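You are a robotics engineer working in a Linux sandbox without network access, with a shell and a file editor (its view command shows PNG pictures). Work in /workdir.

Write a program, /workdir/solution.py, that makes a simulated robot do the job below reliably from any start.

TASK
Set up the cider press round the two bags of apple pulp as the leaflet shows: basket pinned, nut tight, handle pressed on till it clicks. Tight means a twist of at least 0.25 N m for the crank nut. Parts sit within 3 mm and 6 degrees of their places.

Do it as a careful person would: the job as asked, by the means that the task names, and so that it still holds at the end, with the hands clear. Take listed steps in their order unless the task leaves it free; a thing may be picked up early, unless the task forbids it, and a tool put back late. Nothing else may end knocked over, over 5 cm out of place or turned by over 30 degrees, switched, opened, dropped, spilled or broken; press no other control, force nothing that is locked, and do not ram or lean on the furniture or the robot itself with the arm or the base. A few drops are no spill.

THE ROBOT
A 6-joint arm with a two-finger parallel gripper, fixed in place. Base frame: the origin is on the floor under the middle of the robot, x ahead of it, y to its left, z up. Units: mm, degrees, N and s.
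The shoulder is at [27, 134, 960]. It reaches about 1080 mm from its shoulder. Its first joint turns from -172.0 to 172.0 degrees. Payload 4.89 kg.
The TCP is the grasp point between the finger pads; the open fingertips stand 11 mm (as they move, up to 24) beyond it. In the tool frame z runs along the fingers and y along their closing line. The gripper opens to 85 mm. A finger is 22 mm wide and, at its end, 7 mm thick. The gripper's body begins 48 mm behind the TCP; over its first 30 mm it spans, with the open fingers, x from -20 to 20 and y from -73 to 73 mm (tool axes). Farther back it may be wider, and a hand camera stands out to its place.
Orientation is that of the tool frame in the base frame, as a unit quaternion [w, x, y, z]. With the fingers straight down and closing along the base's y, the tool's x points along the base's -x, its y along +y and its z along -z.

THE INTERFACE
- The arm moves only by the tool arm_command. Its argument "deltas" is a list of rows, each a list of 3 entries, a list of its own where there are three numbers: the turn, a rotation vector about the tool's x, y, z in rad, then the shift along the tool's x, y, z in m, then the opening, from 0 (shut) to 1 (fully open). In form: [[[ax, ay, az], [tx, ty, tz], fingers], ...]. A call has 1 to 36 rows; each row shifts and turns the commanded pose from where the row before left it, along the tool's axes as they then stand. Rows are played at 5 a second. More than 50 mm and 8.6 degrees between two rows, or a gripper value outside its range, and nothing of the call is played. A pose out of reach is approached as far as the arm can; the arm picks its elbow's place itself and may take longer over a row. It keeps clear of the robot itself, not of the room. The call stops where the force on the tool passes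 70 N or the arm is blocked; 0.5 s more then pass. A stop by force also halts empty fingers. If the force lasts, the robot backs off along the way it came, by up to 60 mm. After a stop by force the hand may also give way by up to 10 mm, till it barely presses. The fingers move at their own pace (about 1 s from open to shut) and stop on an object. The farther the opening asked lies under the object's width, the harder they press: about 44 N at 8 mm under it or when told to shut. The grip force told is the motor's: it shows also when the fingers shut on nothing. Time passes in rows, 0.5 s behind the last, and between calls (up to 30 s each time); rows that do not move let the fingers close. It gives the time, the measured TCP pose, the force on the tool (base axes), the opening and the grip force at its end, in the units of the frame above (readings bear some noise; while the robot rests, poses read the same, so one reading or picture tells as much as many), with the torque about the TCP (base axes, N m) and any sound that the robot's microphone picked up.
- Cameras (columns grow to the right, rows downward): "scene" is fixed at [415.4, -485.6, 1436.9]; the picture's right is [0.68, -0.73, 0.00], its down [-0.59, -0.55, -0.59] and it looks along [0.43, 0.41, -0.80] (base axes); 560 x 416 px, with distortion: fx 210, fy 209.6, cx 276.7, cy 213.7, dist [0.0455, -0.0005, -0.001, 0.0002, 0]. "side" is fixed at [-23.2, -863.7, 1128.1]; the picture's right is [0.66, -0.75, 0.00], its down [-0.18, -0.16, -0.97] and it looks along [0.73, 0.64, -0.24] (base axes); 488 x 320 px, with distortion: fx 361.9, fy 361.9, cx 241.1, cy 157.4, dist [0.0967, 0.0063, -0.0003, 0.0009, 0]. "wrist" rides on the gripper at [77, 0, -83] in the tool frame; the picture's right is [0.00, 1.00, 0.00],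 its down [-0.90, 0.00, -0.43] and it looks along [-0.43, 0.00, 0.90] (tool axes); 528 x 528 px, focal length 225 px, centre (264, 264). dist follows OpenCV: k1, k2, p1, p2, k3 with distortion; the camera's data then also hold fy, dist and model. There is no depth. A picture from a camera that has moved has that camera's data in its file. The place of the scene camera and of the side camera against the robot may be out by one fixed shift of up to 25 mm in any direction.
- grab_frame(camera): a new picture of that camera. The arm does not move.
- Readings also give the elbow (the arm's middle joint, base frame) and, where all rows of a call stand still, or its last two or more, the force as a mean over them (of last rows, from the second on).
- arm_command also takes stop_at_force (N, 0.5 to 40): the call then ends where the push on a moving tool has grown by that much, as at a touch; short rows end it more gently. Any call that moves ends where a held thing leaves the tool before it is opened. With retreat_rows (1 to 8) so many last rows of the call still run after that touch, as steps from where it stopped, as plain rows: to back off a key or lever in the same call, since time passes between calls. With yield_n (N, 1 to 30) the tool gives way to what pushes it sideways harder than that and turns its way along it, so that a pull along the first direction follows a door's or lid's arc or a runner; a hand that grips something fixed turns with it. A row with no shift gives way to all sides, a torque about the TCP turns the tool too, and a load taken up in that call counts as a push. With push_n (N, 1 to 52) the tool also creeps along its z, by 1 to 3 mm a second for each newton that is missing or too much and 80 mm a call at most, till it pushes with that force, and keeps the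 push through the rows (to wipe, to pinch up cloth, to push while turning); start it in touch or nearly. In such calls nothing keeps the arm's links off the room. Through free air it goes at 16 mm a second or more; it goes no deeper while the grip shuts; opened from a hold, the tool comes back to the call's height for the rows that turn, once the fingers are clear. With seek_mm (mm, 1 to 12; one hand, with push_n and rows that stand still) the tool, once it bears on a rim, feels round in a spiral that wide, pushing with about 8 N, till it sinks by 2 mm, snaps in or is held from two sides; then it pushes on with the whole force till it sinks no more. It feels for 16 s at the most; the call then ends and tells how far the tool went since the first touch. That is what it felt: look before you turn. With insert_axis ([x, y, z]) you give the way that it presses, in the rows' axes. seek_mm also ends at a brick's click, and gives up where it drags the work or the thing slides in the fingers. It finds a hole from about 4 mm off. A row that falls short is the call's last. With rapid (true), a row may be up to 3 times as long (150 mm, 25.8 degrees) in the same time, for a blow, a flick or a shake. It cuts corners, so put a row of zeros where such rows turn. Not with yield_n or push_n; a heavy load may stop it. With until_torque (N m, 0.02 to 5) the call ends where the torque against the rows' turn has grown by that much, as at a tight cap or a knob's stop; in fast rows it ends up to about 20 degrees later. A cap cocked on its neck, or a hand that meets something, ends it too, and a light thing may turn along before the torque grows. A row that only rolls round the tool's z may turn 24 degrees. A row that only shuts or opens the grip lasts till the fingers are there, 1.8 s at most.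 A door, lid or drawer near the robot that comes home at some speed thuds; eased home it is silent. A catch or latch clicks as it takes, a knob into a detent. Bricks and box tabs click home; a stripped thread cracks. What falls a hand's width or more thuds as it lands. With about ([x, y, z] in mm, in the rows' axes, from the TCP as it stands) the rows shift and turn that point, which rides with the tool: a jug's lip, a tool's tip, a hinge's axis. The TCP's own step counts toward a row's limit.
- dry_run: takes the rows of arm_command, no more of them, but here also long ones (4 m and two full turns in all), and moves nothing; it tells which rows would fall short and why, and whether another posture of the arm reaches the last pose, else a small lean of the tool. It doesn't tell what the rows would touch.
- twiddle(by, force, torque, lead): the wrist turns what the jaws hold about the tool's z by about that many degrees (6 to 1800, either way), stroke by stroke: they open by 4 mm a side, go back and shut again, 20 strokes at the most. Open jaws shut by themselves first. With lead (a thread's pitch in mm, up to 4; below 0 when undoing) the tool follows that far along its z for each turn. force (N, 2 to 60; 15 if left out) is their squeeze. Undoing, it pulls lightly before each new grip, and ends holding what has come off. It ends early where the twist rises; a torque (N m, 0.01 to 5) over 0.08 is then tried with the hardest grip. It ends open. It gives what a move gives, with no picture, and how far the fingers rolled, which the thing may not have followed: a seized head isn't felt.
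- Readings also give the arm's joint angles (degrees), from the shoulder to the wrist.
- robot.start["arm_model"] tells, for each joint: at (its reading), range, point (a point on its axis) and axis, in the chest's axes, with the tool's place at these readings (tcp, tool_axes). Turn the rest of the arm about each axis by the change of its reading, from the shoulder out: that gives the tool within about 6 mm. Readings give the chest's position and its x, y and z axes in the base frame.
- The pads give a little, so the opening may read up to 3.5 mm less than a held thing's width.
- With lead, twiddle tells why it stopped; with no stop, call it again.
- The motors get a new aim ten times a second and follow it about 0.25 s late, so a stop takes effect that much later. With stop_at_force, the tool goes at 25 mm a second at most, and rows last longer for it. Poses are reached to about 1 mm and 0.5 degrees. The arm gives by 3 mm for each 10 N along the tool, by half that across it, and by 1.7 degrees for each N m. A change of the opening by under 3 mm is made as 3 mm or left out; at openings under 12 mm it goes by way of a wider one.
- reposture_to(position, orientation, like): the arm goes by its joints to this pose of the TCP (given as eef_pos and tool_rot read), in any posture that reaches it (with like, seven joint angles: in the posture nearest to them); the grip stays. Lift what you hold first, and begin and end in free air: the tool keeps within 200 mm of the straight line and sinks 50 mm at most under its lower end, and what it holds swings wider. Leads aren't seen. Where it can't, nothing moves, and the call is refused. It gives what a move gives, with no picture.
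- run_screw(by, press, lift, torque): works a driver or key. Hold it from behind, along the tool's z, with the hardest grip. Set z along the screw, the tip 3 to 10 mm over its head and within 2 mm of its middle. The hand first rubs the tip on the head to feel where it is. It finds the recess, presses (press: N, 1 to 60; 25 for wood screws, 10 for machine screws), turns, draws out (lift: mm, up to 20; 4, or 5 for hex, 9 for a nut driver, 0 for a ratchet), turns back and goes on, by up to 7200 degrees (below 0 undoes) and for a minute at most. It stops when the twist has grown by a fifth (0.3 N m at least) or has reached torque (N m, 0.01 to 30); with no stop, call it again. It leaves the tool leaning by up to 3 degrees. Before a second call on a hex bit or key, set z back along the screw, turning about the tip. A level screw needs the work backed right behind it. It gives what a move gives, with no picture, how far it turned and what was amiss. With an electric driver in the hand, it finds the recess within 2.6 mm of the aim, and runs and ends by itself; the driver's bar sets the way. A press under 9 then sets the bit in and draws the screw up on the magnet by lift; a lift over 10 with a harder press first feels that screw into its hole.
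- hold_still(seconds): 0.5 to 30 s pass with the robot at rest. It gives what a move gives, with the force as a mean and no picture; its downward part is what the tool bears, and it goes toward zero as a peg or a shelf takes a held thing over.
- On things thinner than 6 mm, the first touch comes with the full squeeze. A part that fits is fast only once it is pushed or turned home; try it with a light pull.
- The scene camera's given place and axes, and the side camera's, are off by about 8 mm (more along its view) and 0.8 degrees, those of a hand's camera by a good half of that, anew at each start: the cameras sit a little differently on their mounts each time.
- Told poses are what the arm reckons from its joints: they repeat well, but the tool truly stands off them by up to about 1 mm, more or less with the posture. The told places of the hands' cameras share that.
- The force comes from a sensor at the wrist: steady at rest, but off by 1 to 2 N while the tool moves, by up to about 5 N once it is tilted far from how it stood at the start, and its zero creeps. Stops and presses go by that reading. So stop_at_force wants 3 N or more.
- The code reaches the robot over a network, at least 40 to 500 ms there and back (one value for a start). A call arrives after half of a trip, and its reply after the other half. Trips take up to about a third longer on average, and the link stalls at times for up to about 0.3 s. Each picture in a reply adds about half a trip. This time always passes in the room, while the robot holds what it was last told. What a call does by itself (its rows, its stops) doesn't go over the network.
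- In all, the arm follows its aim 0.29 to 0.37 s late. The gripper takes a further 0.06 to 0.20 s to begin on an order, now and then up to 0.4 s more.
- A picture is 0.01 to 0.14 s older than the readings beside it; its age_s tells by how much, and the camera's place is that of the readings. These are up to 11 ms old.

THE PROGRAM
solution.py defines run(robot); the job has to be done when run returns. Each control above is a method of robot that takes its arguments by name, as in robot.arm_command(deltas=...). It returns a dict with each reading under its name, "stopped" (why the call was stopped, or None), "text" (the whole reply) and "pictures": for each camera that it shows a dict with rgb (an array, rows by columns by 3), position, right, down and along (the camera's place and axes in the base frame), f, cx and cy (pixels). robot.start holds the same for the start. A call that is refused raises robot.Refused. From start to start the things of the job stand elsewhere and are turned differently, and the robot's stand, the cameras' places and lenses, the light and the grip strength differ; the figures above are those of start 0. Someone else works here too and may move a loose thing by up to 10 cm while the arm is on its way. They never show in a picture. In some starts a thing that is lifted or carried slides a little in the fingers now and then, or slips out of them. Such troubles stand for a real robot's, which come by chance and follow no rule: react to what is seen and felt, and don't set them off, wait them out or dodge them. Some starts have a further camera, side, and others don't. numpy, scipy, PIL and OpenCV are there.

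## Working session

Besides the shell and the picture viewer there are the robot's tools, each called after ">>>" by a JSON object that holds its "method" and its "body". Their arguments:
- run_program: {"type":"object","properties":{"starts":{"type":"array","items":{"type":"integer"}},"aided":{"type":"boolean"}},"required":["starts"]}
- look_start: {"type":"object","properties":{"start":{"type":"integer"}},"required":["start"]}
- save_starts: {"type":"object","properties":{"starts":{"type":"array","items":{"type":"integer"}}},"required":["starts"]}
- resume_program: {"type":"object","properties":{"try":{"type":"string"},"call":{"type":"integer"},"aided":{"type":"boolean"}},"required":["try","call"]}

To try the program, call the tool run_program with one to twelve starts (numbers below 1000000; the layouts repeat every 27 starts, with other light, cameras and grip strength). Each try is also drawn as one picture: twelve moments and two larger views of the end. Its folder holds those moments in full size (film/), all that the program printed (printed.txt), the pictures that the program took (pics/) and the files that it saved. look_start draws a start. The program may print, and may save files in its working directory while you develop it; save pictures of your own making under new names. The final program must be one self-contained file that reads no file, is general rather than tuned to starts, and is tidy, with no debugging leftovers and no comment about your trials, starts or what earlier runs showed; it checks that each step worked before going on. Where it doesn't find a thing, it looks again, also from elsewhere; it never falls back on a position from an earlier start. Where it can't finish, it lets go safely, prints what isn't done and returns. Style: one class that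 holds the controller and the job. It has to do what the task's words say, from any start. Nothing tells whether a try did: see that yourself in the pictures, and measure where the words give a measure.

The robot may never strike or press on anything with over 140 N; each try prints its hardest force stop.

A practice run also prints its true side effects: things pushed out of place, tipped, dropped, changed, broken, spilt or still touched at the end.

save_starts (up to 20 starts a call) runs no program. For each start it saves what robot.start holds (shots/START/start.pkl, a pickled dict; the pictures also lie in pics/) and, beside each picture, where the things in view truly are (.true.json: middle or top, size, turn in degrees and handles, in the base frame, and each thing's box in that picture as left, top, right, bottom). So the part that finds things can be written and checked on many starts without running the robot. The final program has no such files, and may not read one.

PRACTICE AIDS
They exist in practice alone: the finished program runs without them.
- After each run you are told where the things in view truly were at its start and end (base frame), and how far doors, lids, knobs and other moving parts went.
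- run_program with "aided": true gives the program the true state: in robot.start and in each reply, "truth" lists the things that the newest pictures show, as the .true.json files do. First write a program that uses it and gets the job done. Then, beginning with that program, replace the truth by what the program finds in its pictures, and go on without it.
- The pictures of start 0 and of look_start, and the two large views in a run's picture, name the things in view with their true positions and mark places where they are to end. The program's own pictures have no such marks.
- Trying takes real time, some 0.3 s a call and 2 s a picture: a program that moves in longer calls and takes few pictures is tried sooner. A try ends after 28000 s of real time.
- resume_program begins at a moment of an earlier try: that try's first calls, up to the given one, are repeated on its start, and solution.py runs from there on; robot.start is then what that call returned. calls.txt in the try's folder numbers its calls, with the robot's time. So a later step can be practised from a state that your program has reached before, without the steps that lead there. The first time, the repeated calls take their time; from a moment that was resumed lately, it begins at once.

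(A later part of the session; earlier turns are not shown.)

```bash
cd /workdir && ls && ls src dev && wc -l src/* && cat dev/ed.py && cat dev/mk.sh
```

```text
__pycache__
dev
pics
runs
shots
solution.py
src
start0
tmp
dev:
base.py
colstats.py
e1.py
e2.py
e3.py
e4.py
ed.py
ends.txt
final.py
geo.py
judge.py
judge2.py
kin.py
lg.sh
lib.py
m_job.py
m_reach.py
m_survey.py
measure.py
measure2.py
mk.sh
models.py
parfit.py
rep.py
sheet.py
show.py
t_bagtrace.py
t_bias.py
t_drift.py
t_drop.py
t_hunt.py
t_inhand.py
t_mates.py
t_mc.py
t_paints.py
t_pandrift.py
t_panres.py
t_pansingle.py
t_plan.py
t_regard.py
t_rg2.py
t_search.py
t_self.py
t_slides.py
t_slim.py
t_stress.py
t_survey.py
t_why.py
top.py
wrap.py

src:
a_geometry.py
b_kit.py
c_vision.py
d_search.py
e_reach.py
f_press.py
g_handle.py
   196 src/a_geometry.py
   166 src/b_kit.py
   183 src/c_vision.py
   237 src/d_search.py
   210 src/e_reach.py
   452 src/f_press.py
   588 src/g_handle.py
  2032 total
def sub(f,a,b):
    f=f if '/' in f else __import__('glob').glob(f'/workdir/src/{f}_*.py')[0]
    s=open(f).read(); assert s.count(a)==1,(f,a,s.count(a)); open(f,'w').write(s.replace(a,b))
#!/bin/bash
cd /workdir; cat src/[a-y]_*.py dev/wrap.py dev/m_$1.py > solution.py
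echo "DROPS = ${DROPS:-0}" >> solution.py
python3 - "$2" "$3" >> solution.py <<'P'
import sys,pickle,base64,zlib,numpy as np
if sys.argv[1]:
    r=pickle.load(open(f'runs/{sys.argv[1]}/rec.pkl','rb')); s=r['snaps'][int(sys.argv[2])]
    pal={k:None if v is None else np.where(v<1e-6,0,v).astype(np.float32) for k,v in r['palettes'].items()}
    print('RESUME =',base64.b64encode(zlib.compress(pickle.dumps((s,pal))))); print('call',pickle.loads(s)['call'],file=sys.stderr)
else: print('RESUME = None')
P
python3 -m py_compile solution.py && wc -l solution.py
```

```bash
cd /workdir && cat src/g_handle.py
```

```text
    # ------------------------------------------------------------ keeping track

    def unseat(self, thing):
        if thing.step is not None:
            thing.step.thing = thing.step = None

    def relocate(self, lost):
        """Looks for things that aren't where they were: first round their last place, then all over."""
        print(f"Looking again for: {', '.join(thing.kind.name for thing in lost)}.")
        NOTE("relocate", [t.kind.name for t in lost])
        point = np.r_[(self.middle if lost[0].pose is None else lost[0].pose[:3, 3])[:2], self.table + 60]
        for thing in lost:
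            self.unseat(thing)
            thing.pose = None
        self.jaws = 85.0
        for tries, pics in enumerate(self.search_views(point)):
            self.search(pics, self.kit)
            for thing in lost:
                if thing.pose is None and thing.kind.shape.palette is not None and tries and len(pics) > 1:
                    self.search_anyhow(pics, thing.kind)
            if not any(self.lost(thing.kind.name) for thing in lost):
                NOTE("found", [(tries, apply(inv(self.pan.pose) @ t.pose, t.kind.shape.middle), t.pose[2, :3].round(2)) for t in lost])
                return
        NOTE("not found")

    def search_views(self, point):
        """Sets of pictures, each taken when the one before hasn't helped."""
        bearing, radius = stance(frame(pointing(0)[:3, :3], point))[:2]
        yield [self.view(bearing + swing, max(380, radius - back), self.table + 290)
               for swing, back in ((-7, 90), (7, 20))]
        yield self.circle(point, 360)
        yield self.circle(apply(self.pan.pose, (0, 0, 100)), 300)
        bearing = heading(self.middle - SHOULDER)
        sweep = ((0, 520, 0), (20, 520, 0), (42, 520, 0), (42, 760, 0), (24, 760, 10), (6, 760, 10))
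        for side in (1, -1):
            yield [self.view(bearing + side * swing, reach, self.table + 340, 0, lean) for swing, reach, lean in sweep]

    def confirm(self, thing, pic):
        """Checks in a picture that the thing and its loose neighbours lie where they were; finds them again if not."""
        paint(pic, self.table, self.middle)
        lost = []
        for other in [thing] + [t for t in self.things[1:] if t is not thing and t.pose is not None and t.step is None]:
            if other.kind.name != "leaflet" and distance(other.pose, thing.pose) < 250:
                shape, scene = other.kind.shape, self.scene(other)
                pose, quality, count = fit([pic], shape, other.pose, ON_TABLE, scene, (5, 4, 3, 3))
                merit = quality * paint_match([pic], shape, pose, scene)
                NOTE("confirm", other.kind.name, "%.2f %.2f" % (quality, merit), count, "%.1f" % gap(shape, pose, other.pose))
                if other is thing and merit > 0.2 and quality > 0.33 and gap(shape, pose, thing.pose) < 5:
                    thing.pose = pose
                elif other is thing or (count > 0.15 * len(shape.points) and merit < 0.12):
                    lost.append(other)
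        if lost:
            self.relocate(lost)
        return not lost

    def regard(self, pic):
        """Finds how the held thing sits in the fingers; tells whether it has slid."""
        thing, axes = self.held, self.tool[:3, :3]
        shape, scene, before = thing.kind.shape, self.scene(thing), self.tool @ thing.gripped
        sight = np.r_[unit(apply(before, shape.middle) - pic.pose[:3, 3]), 0, 0, 0]
        depth, pads = 180 * np.outer(sight, sight), self.tool @ shift(0, 0, fingertip(thing.width) - 6)
        firm, loose = freedom((1, 0.4, 1), (0.7, 1, 0.7), axes) + depth, freedom((2, 0.5, 2), (1.5, 4, 1.5), axes)
        slim = thing.kind.name in ("pin", "handle", "block")
        if slim:  # one picture tells little of a slim thing's distance and swing
            firm = loose = freedom((1.5, 0.4, 1.5), (0.3, 0.3, 0.3), axes) + depth
        pose, quality, _ = refit([pic], shape, before, firm, loose, scene)
        if quality < 0.75 * thing.quality and not slim:
            ways = product((0, 4, 9), (0, -8, 8, -18, 18), (0, -4, 4) if shape.radius > 55 else (0,))
            guesses = [raised(pads @ turn("y", swing) @ turn("z", spin) @ inv(pads) @ before, -sink)
                       for sink, swing, spin in ways]
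            pose, quality, _ = refit([pic], shape, before, firm, loose, scene, guesses)
        change = inv(pads) @ pose @ inv(before) @ pads
        NOTE("in hand %.2f (%.2f; %d)" % (quality, thing.quality, 0), _, change[:3, 3], np.degrees(Rotation.from_matrix(change[:3, :3]).as_rotvec()))
        if quality < 0.3:
            return False
        thing.pose, thing.in_hand, thing.quality = pose, inv(self.tool) @ pose, quality
        slid = distance(change, np.eye(4)) > 2.2 or angle_between(change, np.eye(4)) > 4
        if slid:
            thing.gripped = thing.in_hand
        return slid

    def follow(self, base, pics):
        """Refits the pan or a stand; tells whether it may still be there."""
        shape, stiffness = base.kind.shape, freedom((1, 1, 0.1), (0.05, 0.05, 1))
        pose, quality, count = fit(pics, shape, base.pose, stiffness, self.scene(base), (4, 3, 2, 2))
        NOTE(base.kind.name, "%.2f" % quality, count, (inv(base.pose) @ pose)[:3, 3], "%.2f" % heading((inv(base.pose) @ pose)[:, 0]))
        if quality > 0.3 and count > 0.1 * len(shape.points):
            self.carry_along(base, pose)
        return quality > 0.2 or count < 40

    def follow_mates(self, goal, pic):
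        """Refits the parts that the held one has to fit into."""
        for mate in self.mates(goal):
            stiffness = freedom((0.7, 0.7, 0.1), (0.05, 0.05, 1))
            pose, quality, count = fit([pic], mate.kind.shape, mate.pose, stiffness, self.scene(mate), (4, 3, 2, 2))
            NOTE("mate %.2f" % quality, count, pose[:2, 3] - mate.pose[:2, 3], "%.1f" % angle_between(pose, mate.pose))
            if quality > 0.28 and count > 80:
                mate.pose = levelled(pose, mate.pose[2, 3])

    def refit_pan(self, pics, guesses):
        """Fits the pan from each of the guesses and keeps the best."""
        shape = self.pan.kind.shape
        for pic in pics:
            paint(pic, self.table, self.middle)
        fits = [fit(pics, shape, guess, ON_TABLE, (), (10, 7, 5, 3)) for guess in guesses]
        NOTE("turned", np.array([100 * t[1] * (1 + paint_match(pics, shape, t[0], ())) for t in fits[:24]]).round())
        self.carry_along(self.pan, max(fits, key=lambda f: f[1] * (1 + paint_match(pics, shape, f[0], ())))[0])

    def carry_along(self, base, pose):
        """Notes a new pose of the pan or a stand; the parts on the pan go with it."""
        before, base.pose = base.pose, levelled(pose, self.table)
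        for thing in self.things:
            if base is self.pan and thing.step is not None and thing is not self.held:
                thing.pose = base.pose @ inv(before) @ thing.pose

    def misfit(self, step):
        """A step's part's offset from its place, and the angle by which it is turned or tilted."""
        off, shape = inv(self.place_of(step)) @ step.thing.pose, step.thing.kind.shape
        period = 180 if step.kind == "block" else 360
        spin = 0 if shape.round or step.kind == "nut" else wrapped(heading(off[:, 0]), period)
        return apply(off, shape.middle) - shape.middle, max(abs(spin), np.degrees(np.arccos(min(1, off[2, 2]))))

    def inspect(self, step):
        """Refits a part that has been let go at its place; gives the fit's merit."""
        thing, pic = step.thing, self.look()
        self.follow(self.pan, [pic])
        paint(pic, self.table, self.middle)
        shape, scene = thing.kind.shape, self.scene(thing)
        guess = levelled(thing.pose, self.place_of(step)[2, 3])
        stiffness = freedom((0.7, 0.7, 4) if step.kind in ("pin", "handle") else (2, 2, 0.5), (1, 1, 3))
        thing.pose, quality, count = refit([pic], shape, guess, stiffness, stiffness, scene)
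        merit = quality * paint_match([pic], shape, thing.pose, scene)
        NOTE("misfit", step.label, "%.2f %.2f" % (quality, merit), count, *self.misfit(step))
        return merit if count > 20 else 0.2

    def audit(self):
        """Looks at the press from several sides. A part that has left its place is loose again."""
        NOTE("audit")
        self.jaws = 85.0
        pics = self.circle(apply(self.pan.pose, (0, 0, 90)), 280)
        if not self.follow(self.pan, pics):
            self.refit_pan(pics[:2], [shift(x, y, 0) @ self.pan.pose
                                      for x, y in product(range(-108, 109, 18), repeat=2)])
            self.refit_pan(pics, [self.pan.pose @ spin for spin in SPINS[:3] + SPINS[-2:]])
        firm, loose, lost = freedom((1, 1, 0.3), (0.3, 0.3, 1)), freedom((4, 4, 2), (3, 3, 8)), []
        for step in [s for s in self.steps[:-2] if s.thing is not None]:
            thing = step.thing
            pose, quality, count = refit(pics, thing.kind.shape, thing.pose, firm, loose, self.scene(thing))
            if count > 0.3 * len(thing.kind.shape.points):
                thing.pose = pose if quality > 0.35 else thing.pose
                offset, angle = self.misfit(step)
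                NOTE("audited", step.label, "%.2f %.2f" % (quality, count / len(thing.kind.shape.points)), offset, "%.1f" % angle)
                if quality < 0.22:
                    lost.append(thing)
                elif np.linalg.norm(offset) > 2.8 or angle > 5.5:
                    NOTE("AMISS", step.label)
                    self.unseat(thing)
        if lost:
            self.relocate(lost)

    # ------------------------------------------------------------ handling

    def take(self, thing, grasp):
        """Shuts the fingers on a thing; tells whether they hold it."""
        self.jaws = 85.0
        self.travel(self.above(thing.pose @ grasp.tool, 55))
        if not self.confirm(thing, self.look()):
            return False
        tool, shape = thing.pose @ grasp.tool, thing.kind.shape
        self.set_jaws(grasp.opening)
        self.glide(raised(tool, min(30, self.aim[2, 3] - tool[2, 3])))
        if self.feel(tool, 6, 2.4) or self.tool[2, 3] < tool[2, 3] + 2:
            stiffness = freedom((1, 1, 0.1), (0.05, 0.05, 2))
            pose, quality, _ = fit([self.look()], shape, thing.pose, stiffness, self.scene(thing), (5, 4, 3, 3))
            NOTE("at grasp %.2f" % quality, _, pose[:3, 3] - thing.pose[:3, 3], "%.1f" % angle_between(pose, thing.pose), "tool off", (inv(tool) @ self.tool)[:3, 3])
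            if quality > 0.2 and gap(shape, pose, thing.pose) < 4:
                self.set_jaws(grasp.width - (4 if thing.kind.name == "bag" else 9))
                NOTE("width", grasp.width, self.reply["opening"])
                if abs(self.reply["opening"] - grasp.width) < 3:
                    self.unseat(thing)
                    thing.in_hand = thing.gripped = squared(inv(self.tool) @ pose @ grasp.tool) @ grasp.in_hand
                    thing.pose, thing.planned = self.tool @ thing.in_hand, grasp.in_hand
                    self.held, thing.width, thing.quality = thing, grasp.width, quality
                    return True
                self.set_jaws(grasp.opening)
        NOTE("MISSED")
        thing.misses.append(grasp.tool)
        self.glide(self.above(tool, 55))
        return False

    def lift(self):
        """Lifts the held thing clear; tells whether it is still held well enough to be carried."""
        thing = self.held
        pads, before = shift(0, 0, fingertip(thing.width) - 6), thing.in_hand
        self.glide(self.above(self.aim, 15), 8)
        self.regard(self.look())
        slid = inv(pads) @ thing.in_hand @ inv(before) @ pads
        most = 2.2 if thing.kind.name == "pin" else 3.5
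        return distance(slid, np.eye(4)) < most and angle_between(slid, np.eye(4)) < 9

    def approach(self, goal):
        """Carries the held thing over its goal; gives the landing chosen, or None if there is none."""
        thing = self.held
        landing = self.best_landing(thing, thing.in_hand, thing.width, goal)[1]
        if landing is None and gap(thing.kind.shape, thing.in_hand, thing.planned) < 3:
            landing = self.best_landing(thing, thing.planned, thing.width, goal)[1]
        NOTE("no landing") if landing is None else NOTE("landing", landing[:3, 3], "%.0f" % np.degrees(np.arccos(min(1, landing[2, 2]))))
        if landing is not None:
            tool = self.place_of(goal) @ landing @ inv(thing.in_hand)
            self.travel(self.above(tool, max(3, goal.mouth + 5 - landing[2, 3])))
        return landing

    def bring(self, goal):
        """Carries the held thing to its goal and lowers it in; tells whether it got down."""
        thing, base, landing = self.held, self.pan if goal.kind else goal.base, self.approach(goal)
        offsets = [(0, 0)] * 2 + [r * towards(a + 45 * k)[:2]
                                  for k, r in enumerate((1.3, 2.4)) for a in (0, 180, 90, 270)]
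        for _ in range(16):
            if landing is None or not offsets:
                break
            pic = self.look()
            slid = self.regard(pic)
            if base is not None and not self.follow(base, [pic]):
                NOTE("BASE GONE")
                base.pose = base.pose if base is self.pan else None
                break
            if slid and goal.mouth == PIN_SHAFT:
                break
            if slid:
                landing = self.approach(goal)
                continue
            self.follow_mates(goal, pic)
            tool = shift(*offsets[0], 0) @ self.place_of(goal) @ landing @ inv(thing.in_hand)
            height, low = self.aim[2, 3] - tool[2, 3], max(3, goal.mouth + 5 - landing[2, 3])
            self.glide(raised(tool, height))
            if height > low + 12 and self.feel(raised(tool, low), 6, 0):
                continue
            if height <= low + 12:
                self.feel(raised(tool, -0.7), 5, 4)
            NOTE("lowered", np.array(offsets[0]), self.tool[:3, 3] - tool[:3, 3])
            early = max(goal.early, 11 - landing[2, 3]) if goal.mouth == PIN_SHAFT else goal.early
            if self.tool[2, 3] < tool[2, 3] + early:
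                if goal.kind in ("bag", "black half", "red half", "board", "block") and landing[2, 2] > 0.999:
                    self.centre(goal, landing)
                return True
            self.play(between(self.aim, raised(self.aim, 4), 2))
            offsets.pop(0)
        self.glide(self.above(self.aim, 5), 8)
        return False

    def centre(self, step, landing):
        """Looks at the held thing where it has come down, and slides it onto its landing."""
        thing, pic = self.held, self.look()
        self.follow(self.pan, [pic])
        target, stiffness = self.place_of(step) @ landing, freedom((1.5, 1.5, 0.3), (0.5, 0.5, 2))
        guess = levelled(thing.pose, target[2, 3])
        pose, quality, count = fit([pic], thing.kind.shape, guess, stiffness, self.scene(thing), (5, 3, 3, 2, 2))
< truncated lines 259-300 >
...f"there is no place to put the {thing.kind.name} down")

    def draw_in(self, thing):
        """Draws a thing that can't be taken nearer or into the open; tells whether there is a way to."""
        tool, pull = self.plan_draw(thing)
        NOTE("draw in", thing.kind.name, pull)
        if tool is None:
            return False
        self.jaws = 85.0
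        self.travel(self.above(tool, 55))
        if self.confirm(thing, self.look()):
            self.set_jaws(SPREAD)
            if self.feel(tool, 6, 2.4):
                self.feel(shift(*pull) @ tool, 15, 0)
                thing.pose = shift(*self.tool[:2, 3] - tool[:2, 3], 0) @ thing.pose
                self.glide(shift(*-3 * unit(pull)) @ self.aim)
            self.glide(self.above(self.aim, 55))
            self.relocate([thing])
        return True

    def push_bag(self, step):
        """Slides a bag home with both fingertips against its round side."""
        heights, place = self.heights(step.thing), self.place_of(step)
        back, options = shift(*place[:3, 1] * (self.misfit(step)[0][1] + 4)), []
        for side, lean in product((1, -1), (0, 10, 20, -10, -20)):
            tool = place @ pointing(-90 * side, lean * side)
            edge = (-11 * side, 0, fingertip(SPREAD) - (20 if lean < 0 else 0))
            tool[:3, 3] = apply(place, (0, 54.7, 22 if lean >= 0 else 48)) - tool[:3, :3] @ edge
            options.append((effort(tool, SPREAD, heights) + effort(back @ tool, SPREAD, heights) + (lean < 0), tool))
        cost, tool = min(options, key=lambda o: o[0])
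        NOTE("push bag", cost)
        if np.isfinite(cost):
            self.jaws = SPREAD
            self.travel(self.above(back @ tool, 35))
            if self.feel(back @ tool, 5, 0):
                self.feel(tool, 8, 20)
                self.glide(back @ tool, 4)
                step.thing.pose = place
            self.glide(self.above(back @ tool, 45))
            self.set_jaws(85)

    def press_down(self, step, forces):
        """Presses on a part's top with the shut fingertips, harder each time, till it is down or has clicked.
        Tells how far its top then stands over where it should."""
        thing, place = step.thing, self.place_of(step)
        top, heights = shift(*place[:2, 3], place[2, 3] + thing.kind.shape.vertices[:, 2].max()), self.heights(thing)
        tools = [top @ pointing(yaw, lean) @ shift(11 * np.sign(lean), 0, -fingertip(0))
                 for yaw in range(0, 360, 15) for lean in (0, 10, -10, 20, -20)]
        tool = min(tools, key=lambda t: effort(raised(t, 1.5), 0, heights) + 60 * (1 + t[2, 2])
                   + abs(roll_of(t) - roll_of(self.aim)) / 400)
        self.jaws = 0.0
        self.travel(self.above(tool, 25))
        self.feel(raised(tool, -5), 4, 9)
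        for force in forces:
            if self.clicks if step.kind == "handle" else self.tool[2, 3] < tool[2, 3] + 1.5:
                break
            if self.tool[2, 3] < tool[2, 3] - 3.5:
                break
            if force > 40:
                self.play([self.aim] * 10, push_n=force)
            else:
                self.feel(raised(tool, -0.7 * force), force, 40)
        proud = self.tool[2, 3] - tool[2, 3]
        NOTE("pressed", self.tool[:3, 3] - tool[:3, 3])
        self.aim = self.tool
        self.glide(self.above(tool, 45))
        self.set_jaws(85)
        thing.pose = shift(*place[:3, 3]) @ turn("z", heading(thing.pose[:, 0]))
        return proud

    def regrip_nut(self, nut):
        """Opens, lifts the hand over the crank, turns back by half turns and takes the hub again."""
        back = 180 * int((roll_of(self.aim) + ROLL) / 180)
        nut.in_hand = turn("z", back) @ nut.in_hand
        low, self.held = nut.pose @ inv(nut.in_hand), None
        self.set_jaws(nut.width + 12)
        high = raised(low, 33)
        self.play(between(self.aim, high @ turn("z", back), 17)
                  + [high @ turn("z", a) for a in range(back - 20, -1, -20)] + [high])
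        self.settle()
        down = self.feel(low, 8, 0)
        if down:
            self.set_jaws(nut.width - 12)
        self.held = nut
        if not down or abs(self.reply["opening"] - nut.width) > 3:
            raise self.Slipped

    def screw(self, nut):
        """Runs the held nut down the spindle by half turns till it is tight."""
        zero, height = self.reply["wrist_torque"][2], None
        for _ in range(24):
            start, span = self.aim, max(5, ROLL - 25 - roll_of(self.aim))
            free = self.play([start @ turn("z", a) for a in np.linspace(0, span, math.ceil(span / 8.2) + 1)[1:]],
                             push_n=5, until_torque=0.15)
            self.aim, now = self.tool, self.tool @ nut.in_hand
            height = now[2, 3] - self.table if height is None else max(PLATE_TOP, height - PITCH * span / 360)
            NOTE("stroke", "%.0f" % span, "z %.1f %.1f" % (height, now[2, 3] - self.table))
            nut.pose = shift(*self.pan.pose[:2, 3], self.table + height) @ turn("z", heading(now[:, 0]))
            nut.in_hand = turn("z", heading(nut.in_hand[:, 0])) @ turn("x", 180) @ shift(0, 0, -fingertip(NUT_HUB) - 2)
            while not free and roll_of(self.aim) < ROLL:
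                self.play([self.aim @ turn("z", 3)])
                torque = self.reply["wrist_torque"][2] - zero
                if torque > TIGHT_TORQUE:
                    print(f"The crank nut is tightened to {torque:.2f} N m.")
                    return
            self.regrip_nut(nut)
        raise self.Unfinished("the crank nut doesn't get tight")

    def find_crank(self, nut):
        """Finds which way the crank points; tells whether the nut is down on the thrust plate."""
        pic = self.look()
        self.follow(self.pan, [pic])
        seat, stiffness = shift(*self.pan.pose[:2, 3], self.table + PLATE_TOP), freedom((0.5, 0.5, 1), (0.05, 0.05, 10))
        fits = [fit([pic], nut.kind.shape, seat @ turn("z", heading(nut.pose[:, 0]) + a), stiffness, self.scene(nut),
                    (8, 5, 4, 3, 2, 2))
                for a in range(-32, 33, 8)]
        pose, quality, _ = max(fits, key=lambda f: f[1])
        NOTE("crank %.2f" % quality, _, (inv(self.pan.pose) @ pose)[:3, 3], heading(pose[:, 0]), heading(nut.pose[:, 0]))
        nut.pose = pose
        return quality > 0.35 and abs(pose[2, 3] - seat[2, 3]) < 2.5

    # ------------------------------------------------------------ the job

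    def finish(self, step, merit):
        """Nudges or presses home a part that lies at its place and was seen there with this merit.
        If it then isn't home, the step is open again."""
        thing = step.thing
        for _ in range(3):
            offset, angle = self.misfit(step)
            if step.kind == "bag" and merit > 0.1 and 1.5 < offset[1] < 17 and abs(offset[2]) < 3:
                self.push_bag(step)
                merit = self.inspect(step)
        offset, angle = self.misfit(step)
        if step.kind == "pin":
            there = home = merit > 0.4 and offset[2] < 1.5 or -2.5 < self.press_down(step, (5, 15, 30)) < 2
        elif step.kind == "handle":
            self.press_down(step, (20, 40, 52))
            there = home = self.clicks > 0
        else:
            there, home = merit > 0.1, np.linalg.norm(offset) < 2.1 and angle < 4.5
        if not there:
            self.relocate([thing])
        elif not home:
            NOTE("NOT HOME")
            self.unseat(thing)

    def on_axis(self, thing, step, play):
        """Whether a thing stands upright within so many mm of the vertical through a step's place."""
        off = inv(self.place_of(step)) @ thing.pose
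        return off[2, 2] > 0.98 and np.linalg.norm(off[:2, 3]) < play and -20 < off[2, 3] < 14

    def move(self, thing, grasp, goal):
        """Takes a thing and puts it at the goal, or else down on the table."""
        if not self.take(thing, grasp):
            return
        origin = [make_goal(resting(thing.kind, thing.pose, self.table), landings())] if self.lies_flat(thing) else []
        if not (goal.kind == "nut" and self.on_axis(thing, goal, 2.5)):
            if not self.lift() and origin:
                print(f"The {thing.kind.name} has slid in the fingers and is put back.")
                NOTE("put back")
                self.set_aside(*origin)
                return
            self.clicks = 0
            if not self.bring(goal):
                thing.misses.append(grasp.tool)
                at_press = self.from_spindle(thing) < 120
                self.set_aside(*origin)
                if at_press:
                    self.audit()
                return
        if goal.kind is None:
            self.leave_at(goal)
            return
        if goal.kind == "nut":
            self.screw(thing)
        goal.thing, thing.step = thing, goal
        self.let_go()
        if goal.kind != "nut":
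            self.finish(goal, self.inspect(goal))
        elif not self.find_crank(thing):
            self.relocate([thing])

    def recover(self, thing, step):
        """Finds a thing that has left the fingers, and sees what it did to the press."""
        print(f"The {thing.kind.name} has slipped out of the fingers.")
        self.held, thing.pose = None, self.tool @ thing.in_hand
        NOTE("SLIPPED", thing.kind.name, (inv(self.pan.pose) @ thing.pose)[:3, 3])
        near = self.from_spindle(thing) < 120 + thing.kind.shape.radius
        self.set_jaws(min(85, thing.width + 10))
        self.glide(self.above(self.aim, 40))
        self.relocate([thing])
        if thing.pose is not None and step is not None and step.kind != "nut":
            if self.on_axis(thing, step, 17 if step.kind == "bag" else 3):
                step.thing, thing.step = thing, step
                self.finish(step, 1)
        if near:
            self.audit()

    def shift_one(self, things, step):
        """Moves the handiest of the things toward the step's place, or with no step to the table.
        Tells whether there is a way to."""
        plans = [(*self.plan(thing, step), thing) for thing in things]
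        _, grasp, goal, thing = min(plans, key=lambda plan: plan[0])
        if grasp is not None:
            NOTE("=====", step and step.label, "cost %.1f" % _, "lean %.0f" % np.degrees(np.arccos(min(1, -(thing.pose @ grasp.tool)[2, 2]))), "w", grasp.width, grasp.tool[:3, 3], goal is not step and (goal.label, self.place_of(goal)[:3, 3]))
            try:
                self.move(thing, grasp, goal)
            except self.Slipped:
                self.recover(thing, step)
            return True
        if thing.step is not None:
            return False
        seated = [s.thing for s in self.steps if s.thing is not None]
        hemmed_in = self.from_spindle(thing) < 95 and 1 < len(seated) < len(self.steps) - 1
        NOTE("STUCK", thing.kind.name, hemmed_in)
        return hemmed_in and self.shift_one(seated[-1:], None) or self.draw_in(thing)

    def fetch_early(self):
        """Brings forward the parts from which the press, once built, would bar the hand."""
        press = [(self.kit[step.kind].shape, self.pan.pose @ step.place @ spin)
                 for step in self.steps[:-1] for spin in (SPINS[::6] if step.kind == "nut" else SPINS[:1])]
        built = height_map(press + [(t.kind.shape, t.pose) for t in self.things if t.kind.name in ("pan", "leaflet")],
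                           self.table)
        late = [t for t in self.things if t.kind.name in [step.kind for step in self.steps[5:]]]
        for thing, _ in product(late, range(3)):
            if thing.pose is not None and self.from_spindle(thing) < 260:
                if not any(np.isfinite(effort(thing.pose @ g.tool, g.opening, built))
                           for g in grasps(thing.kind, thing.pose, self.table)):
                    NOTE("EARLY", thing.kind.name)
                    self.shift_one([thing], None)

    def advance(self, step):
        """One move toward a step: takes off what covers its place, clears what has strayed onto the press,
        or brings its part."""
        later = self.steps[[s is step for s in self.steps].index(True):]
        covers = [s.thing for s in later if s.thing is not None and step.kind not in (s.kind, "pin")]
        if covers and covers[-1].kind.name in ("nut", "handle"):
            raise self.Unfinished(f"the {step.label} has shifted under the tight nut")
        if self.lost(step.kind):
            self.relocate(self.lost(step.kind))
        loose = [t for t in self.things if t.step is None and t.pose is not None and t.kind.grips]
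        strays = [t for t in loose if t.kind.name != step.kind and self.from_spindle(t) < 95]
        parts = [t for t in loose if t.kind.name == step.kind]
        things = covers[-1:] or strays or [t for t in parts if not self.lies_flat(t)] or parts
        if not things:
            raise self.Unfinished(f"the {step.label} isn't to be found")
        if not self.shift_one(things, None if covers or strays else step):
            raise self.Unfinished(f"the {things[0].kind.name} can't be taken where it lies")

    def assemble(self):
        """Works at the first open step till there is none left, also after a last look at the press."""
        moves = dict.fromkeys([step.label for step in self.steps], 0)
        while todo := [step for step in self.steps if step.thing is None]:
            moves[todo[0].label] += 1
            if moves[todo[0].label] > 14:
                raise self.Unfinished(f"the {todo[0].label} can't be got into place")
            self.advance(todo[0])
            if all(step.thing is not None for step in self.steps):
                self.audit()

    def withdraw(self):
        """Puts down what the hand still holds, and takes the open hand up and away from the press."""
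        with suppress(self.Unfinished, self.Slipped):
            if self.held is not None and self.from_spindle(self.held) > 15:
                self.set_aside()
        with suppress(self.Slipped):
            if self.held is not None:
                self.feel(raised(self.aim, -200), 5, 0)
                self.let_go()
        self.held, self.jaws = None, 85.0
        if self.pan is not None:
            self.glide(self.above(self.aim, 20))
            self.view(heading(self.middle - SHOULDER), 450, self.table + 350)

    def run(self):
        """Does the job, or as much of it as can be done, and says how it stands."""
        try:
            self.survey()
            self.fetch_early()
            self.assemble()
        except (self.Unfinished, self.robot.Refused) as trouble:
            print(f"Stopped: {trouble}.")
            self.aim = self.tool
        self.withdraw()
        undone = [step.label for step in self.steps if step.thing is None]
        if undone:
            print(f"Not in place: {', '.join(undone)}.")
        else:
            print("The press is set up: basket pinned, nut tight, handle clicked on.")
```

```bash
cd /workdir && sed -n 255,302p src/g_handle.py; grep -n "def make_goal" -A14 src/*.py; grep -n "make_goal(" src/*.py
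```

```text
        self.follow(self.pan, [pic])
        target, stiffness = self.place_of(step) @ landing, freedom((1.5, 1.5, 0.3), (0.5, 0.5, 2))
        guess = levelled(thing.pose, target[2, 3])
        pose, quality, count = fit([pic], thing.kind.shape, guess, stiffness, self.scene(thing), (5, 3, 3, 2, 2))
        pose = levelled(pose, target[2, 3]) if quality > 0.3 and count > 50 else guess
        thing.in_hand = inv(self.tool) @ pose
        NOTE("centre %.2f" % quality, count, (inv(target) @ guess)[:2, 3], (inv(target) @ pose)[:2, 3], "%.1f %.1f" % (heading((inv(target) @ guess)[:, 0]), heading((inv(target) @ pose)[:, 0])))
        for _ in range(3):
            now = levelled(self.tool @ thing.in_hand, target[2, 3])
            if not 0.9 < gap(thing.kind.shape, now, target) < 8:
                break
            if not self.play([raised(target @ inv(now) @ self.aim, 0.4)] * 2, stop_at_force=5):
                break
        NOTE("centred", _, (inv(target) @ self.tool @ thing.in_hand)[:3, 3], "%.1f" % heading((inv(target) @ self.tool @ thing.in_hand)[:, 0]))

    def let_go(self):
        """Opens the fingers a little and takes the hand away; backward first if one finger is under the thing."""
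        thing, self.held = self.held, None
        thing.pose = self.tool @ thing.in_hand
        self.set_jaws(max(14, thing.width + 6))
        self.glide(self.aim @ shift(0, 0, -30) if abs(self.aim[2, 1]) > 0.3 else raised(self.aim, 20), 5)
        self.glide(self.above(self.aim, 25))
        self.set_jaws(85)

    def leave_at(self, stop):
        """Lets go of the held thing at a stopover, and notes how it then lies."""
        thing = self.held
        self.let_go()
        if stop.base is not None:
            thing.pose = shift(*stop.base.pose[:2, 3], self.place_of(stop)[2, 3]) @ turn("z", heading(thing.pose[:, 0]))
        elif stop.label == "tipped":
            self.relocate([thing])
        else:
            thing.pose = resting(thing.kind, thing.pose, self.table)

    def set_aside(self, *stops):
        """Puts the held thing on the table: at one of these stops if it can, else on a free spot."""
        thing = self.held
        for stops_for in (lambda _: stops, self.table_stops, self.tipping_stops):
            costed = [(self.best_landing(thing, thing.in_hand, thing.width, stop)[0], stop)
                      for stop in stops_for(thing)]
            for cost, stop in sorted(costed, key=lambda c: c[0])[:2]:
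                if np.isfinite(cost) and self.bring(stop):
                    self.leave_at(stop)
                    return
        raise self.Unfinished(f"there is no place to put the {thing.kind.name} down")

    def draw_in(self, thing):
src/f_press.py:12:def make_goal(place, landings, mouth=0, early=8, base=None, kind=None, label=None):
src/f_press.py-13-    """Where to put a thing: a place (in its base's frame, if it has one), the poses about it in which the
src/f_press.py-14-    thing may be let go, with their costs, the height at which it begins to fit closely, and how early it
src/f_press.py-15-    may come to rest. The leaflet's steps also name a kind of part, and hold the thing once it is there."""
src/f_press.py-16-    return SimpleNamespace(place=place, landings=landings, mouth=mouth, early=early,
src/f_press.py-17-                           base=base, kind=kind, label=label, thing=None)
src/f_press.py-18-
src/f_press.py-19-
src/f_press.py-20-def landings(offsets=((0, 0, 0),), spins=SPINS[:1], tilts=(0,)):
src/f_press.py-21-    ways = [(np.linalg.norm(offset) / 8 + tilt / 5, shift(*offset) @ turn("x", tilt) @ spin)
src/f_press.py-22-            for offset, tilt, spin in product(offsets, tilts, spins)]
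src/f_press.py-23-    return sorted(ways, key=lambda way: way[0])
src/f_press.py-24-
src/f_press.py-25-
src/f_press.py-26-DROPPED_IN = landings([(0, 0, z) for z in (3, 6, 9, 12)], SPINS)
src/f_press.py:12:def make_goal(place, landings, mouth=0, early=8, base=None, kind=None, label=None):
src/f_press.py:32:        return make_goal(shift(x, 0, z) @ spin, ways, mouth, early, None, kind, label)
src/f_press.py:363:        return [make_goal(spot @ rest, ways) for spot in self.free_spots(thing) for rest in rests]
src/f_press.py:369:        return [make_goal(shift(0, 0, STAND_TOP - PIN_SHAFT), DROPPED_IN, PIN_SHAFT, 2.5, stand)
src/f_press.py:377:        return [make_goal(spot, ways, early=12, label="tipped") for spot in self.free_spots(thing)[:3]]
src/g_handle.py:455:        origin = [make_goal(resting(thing.kind, thing.pose, self.table), landings())] if self.lies_flat(thing) else []
```

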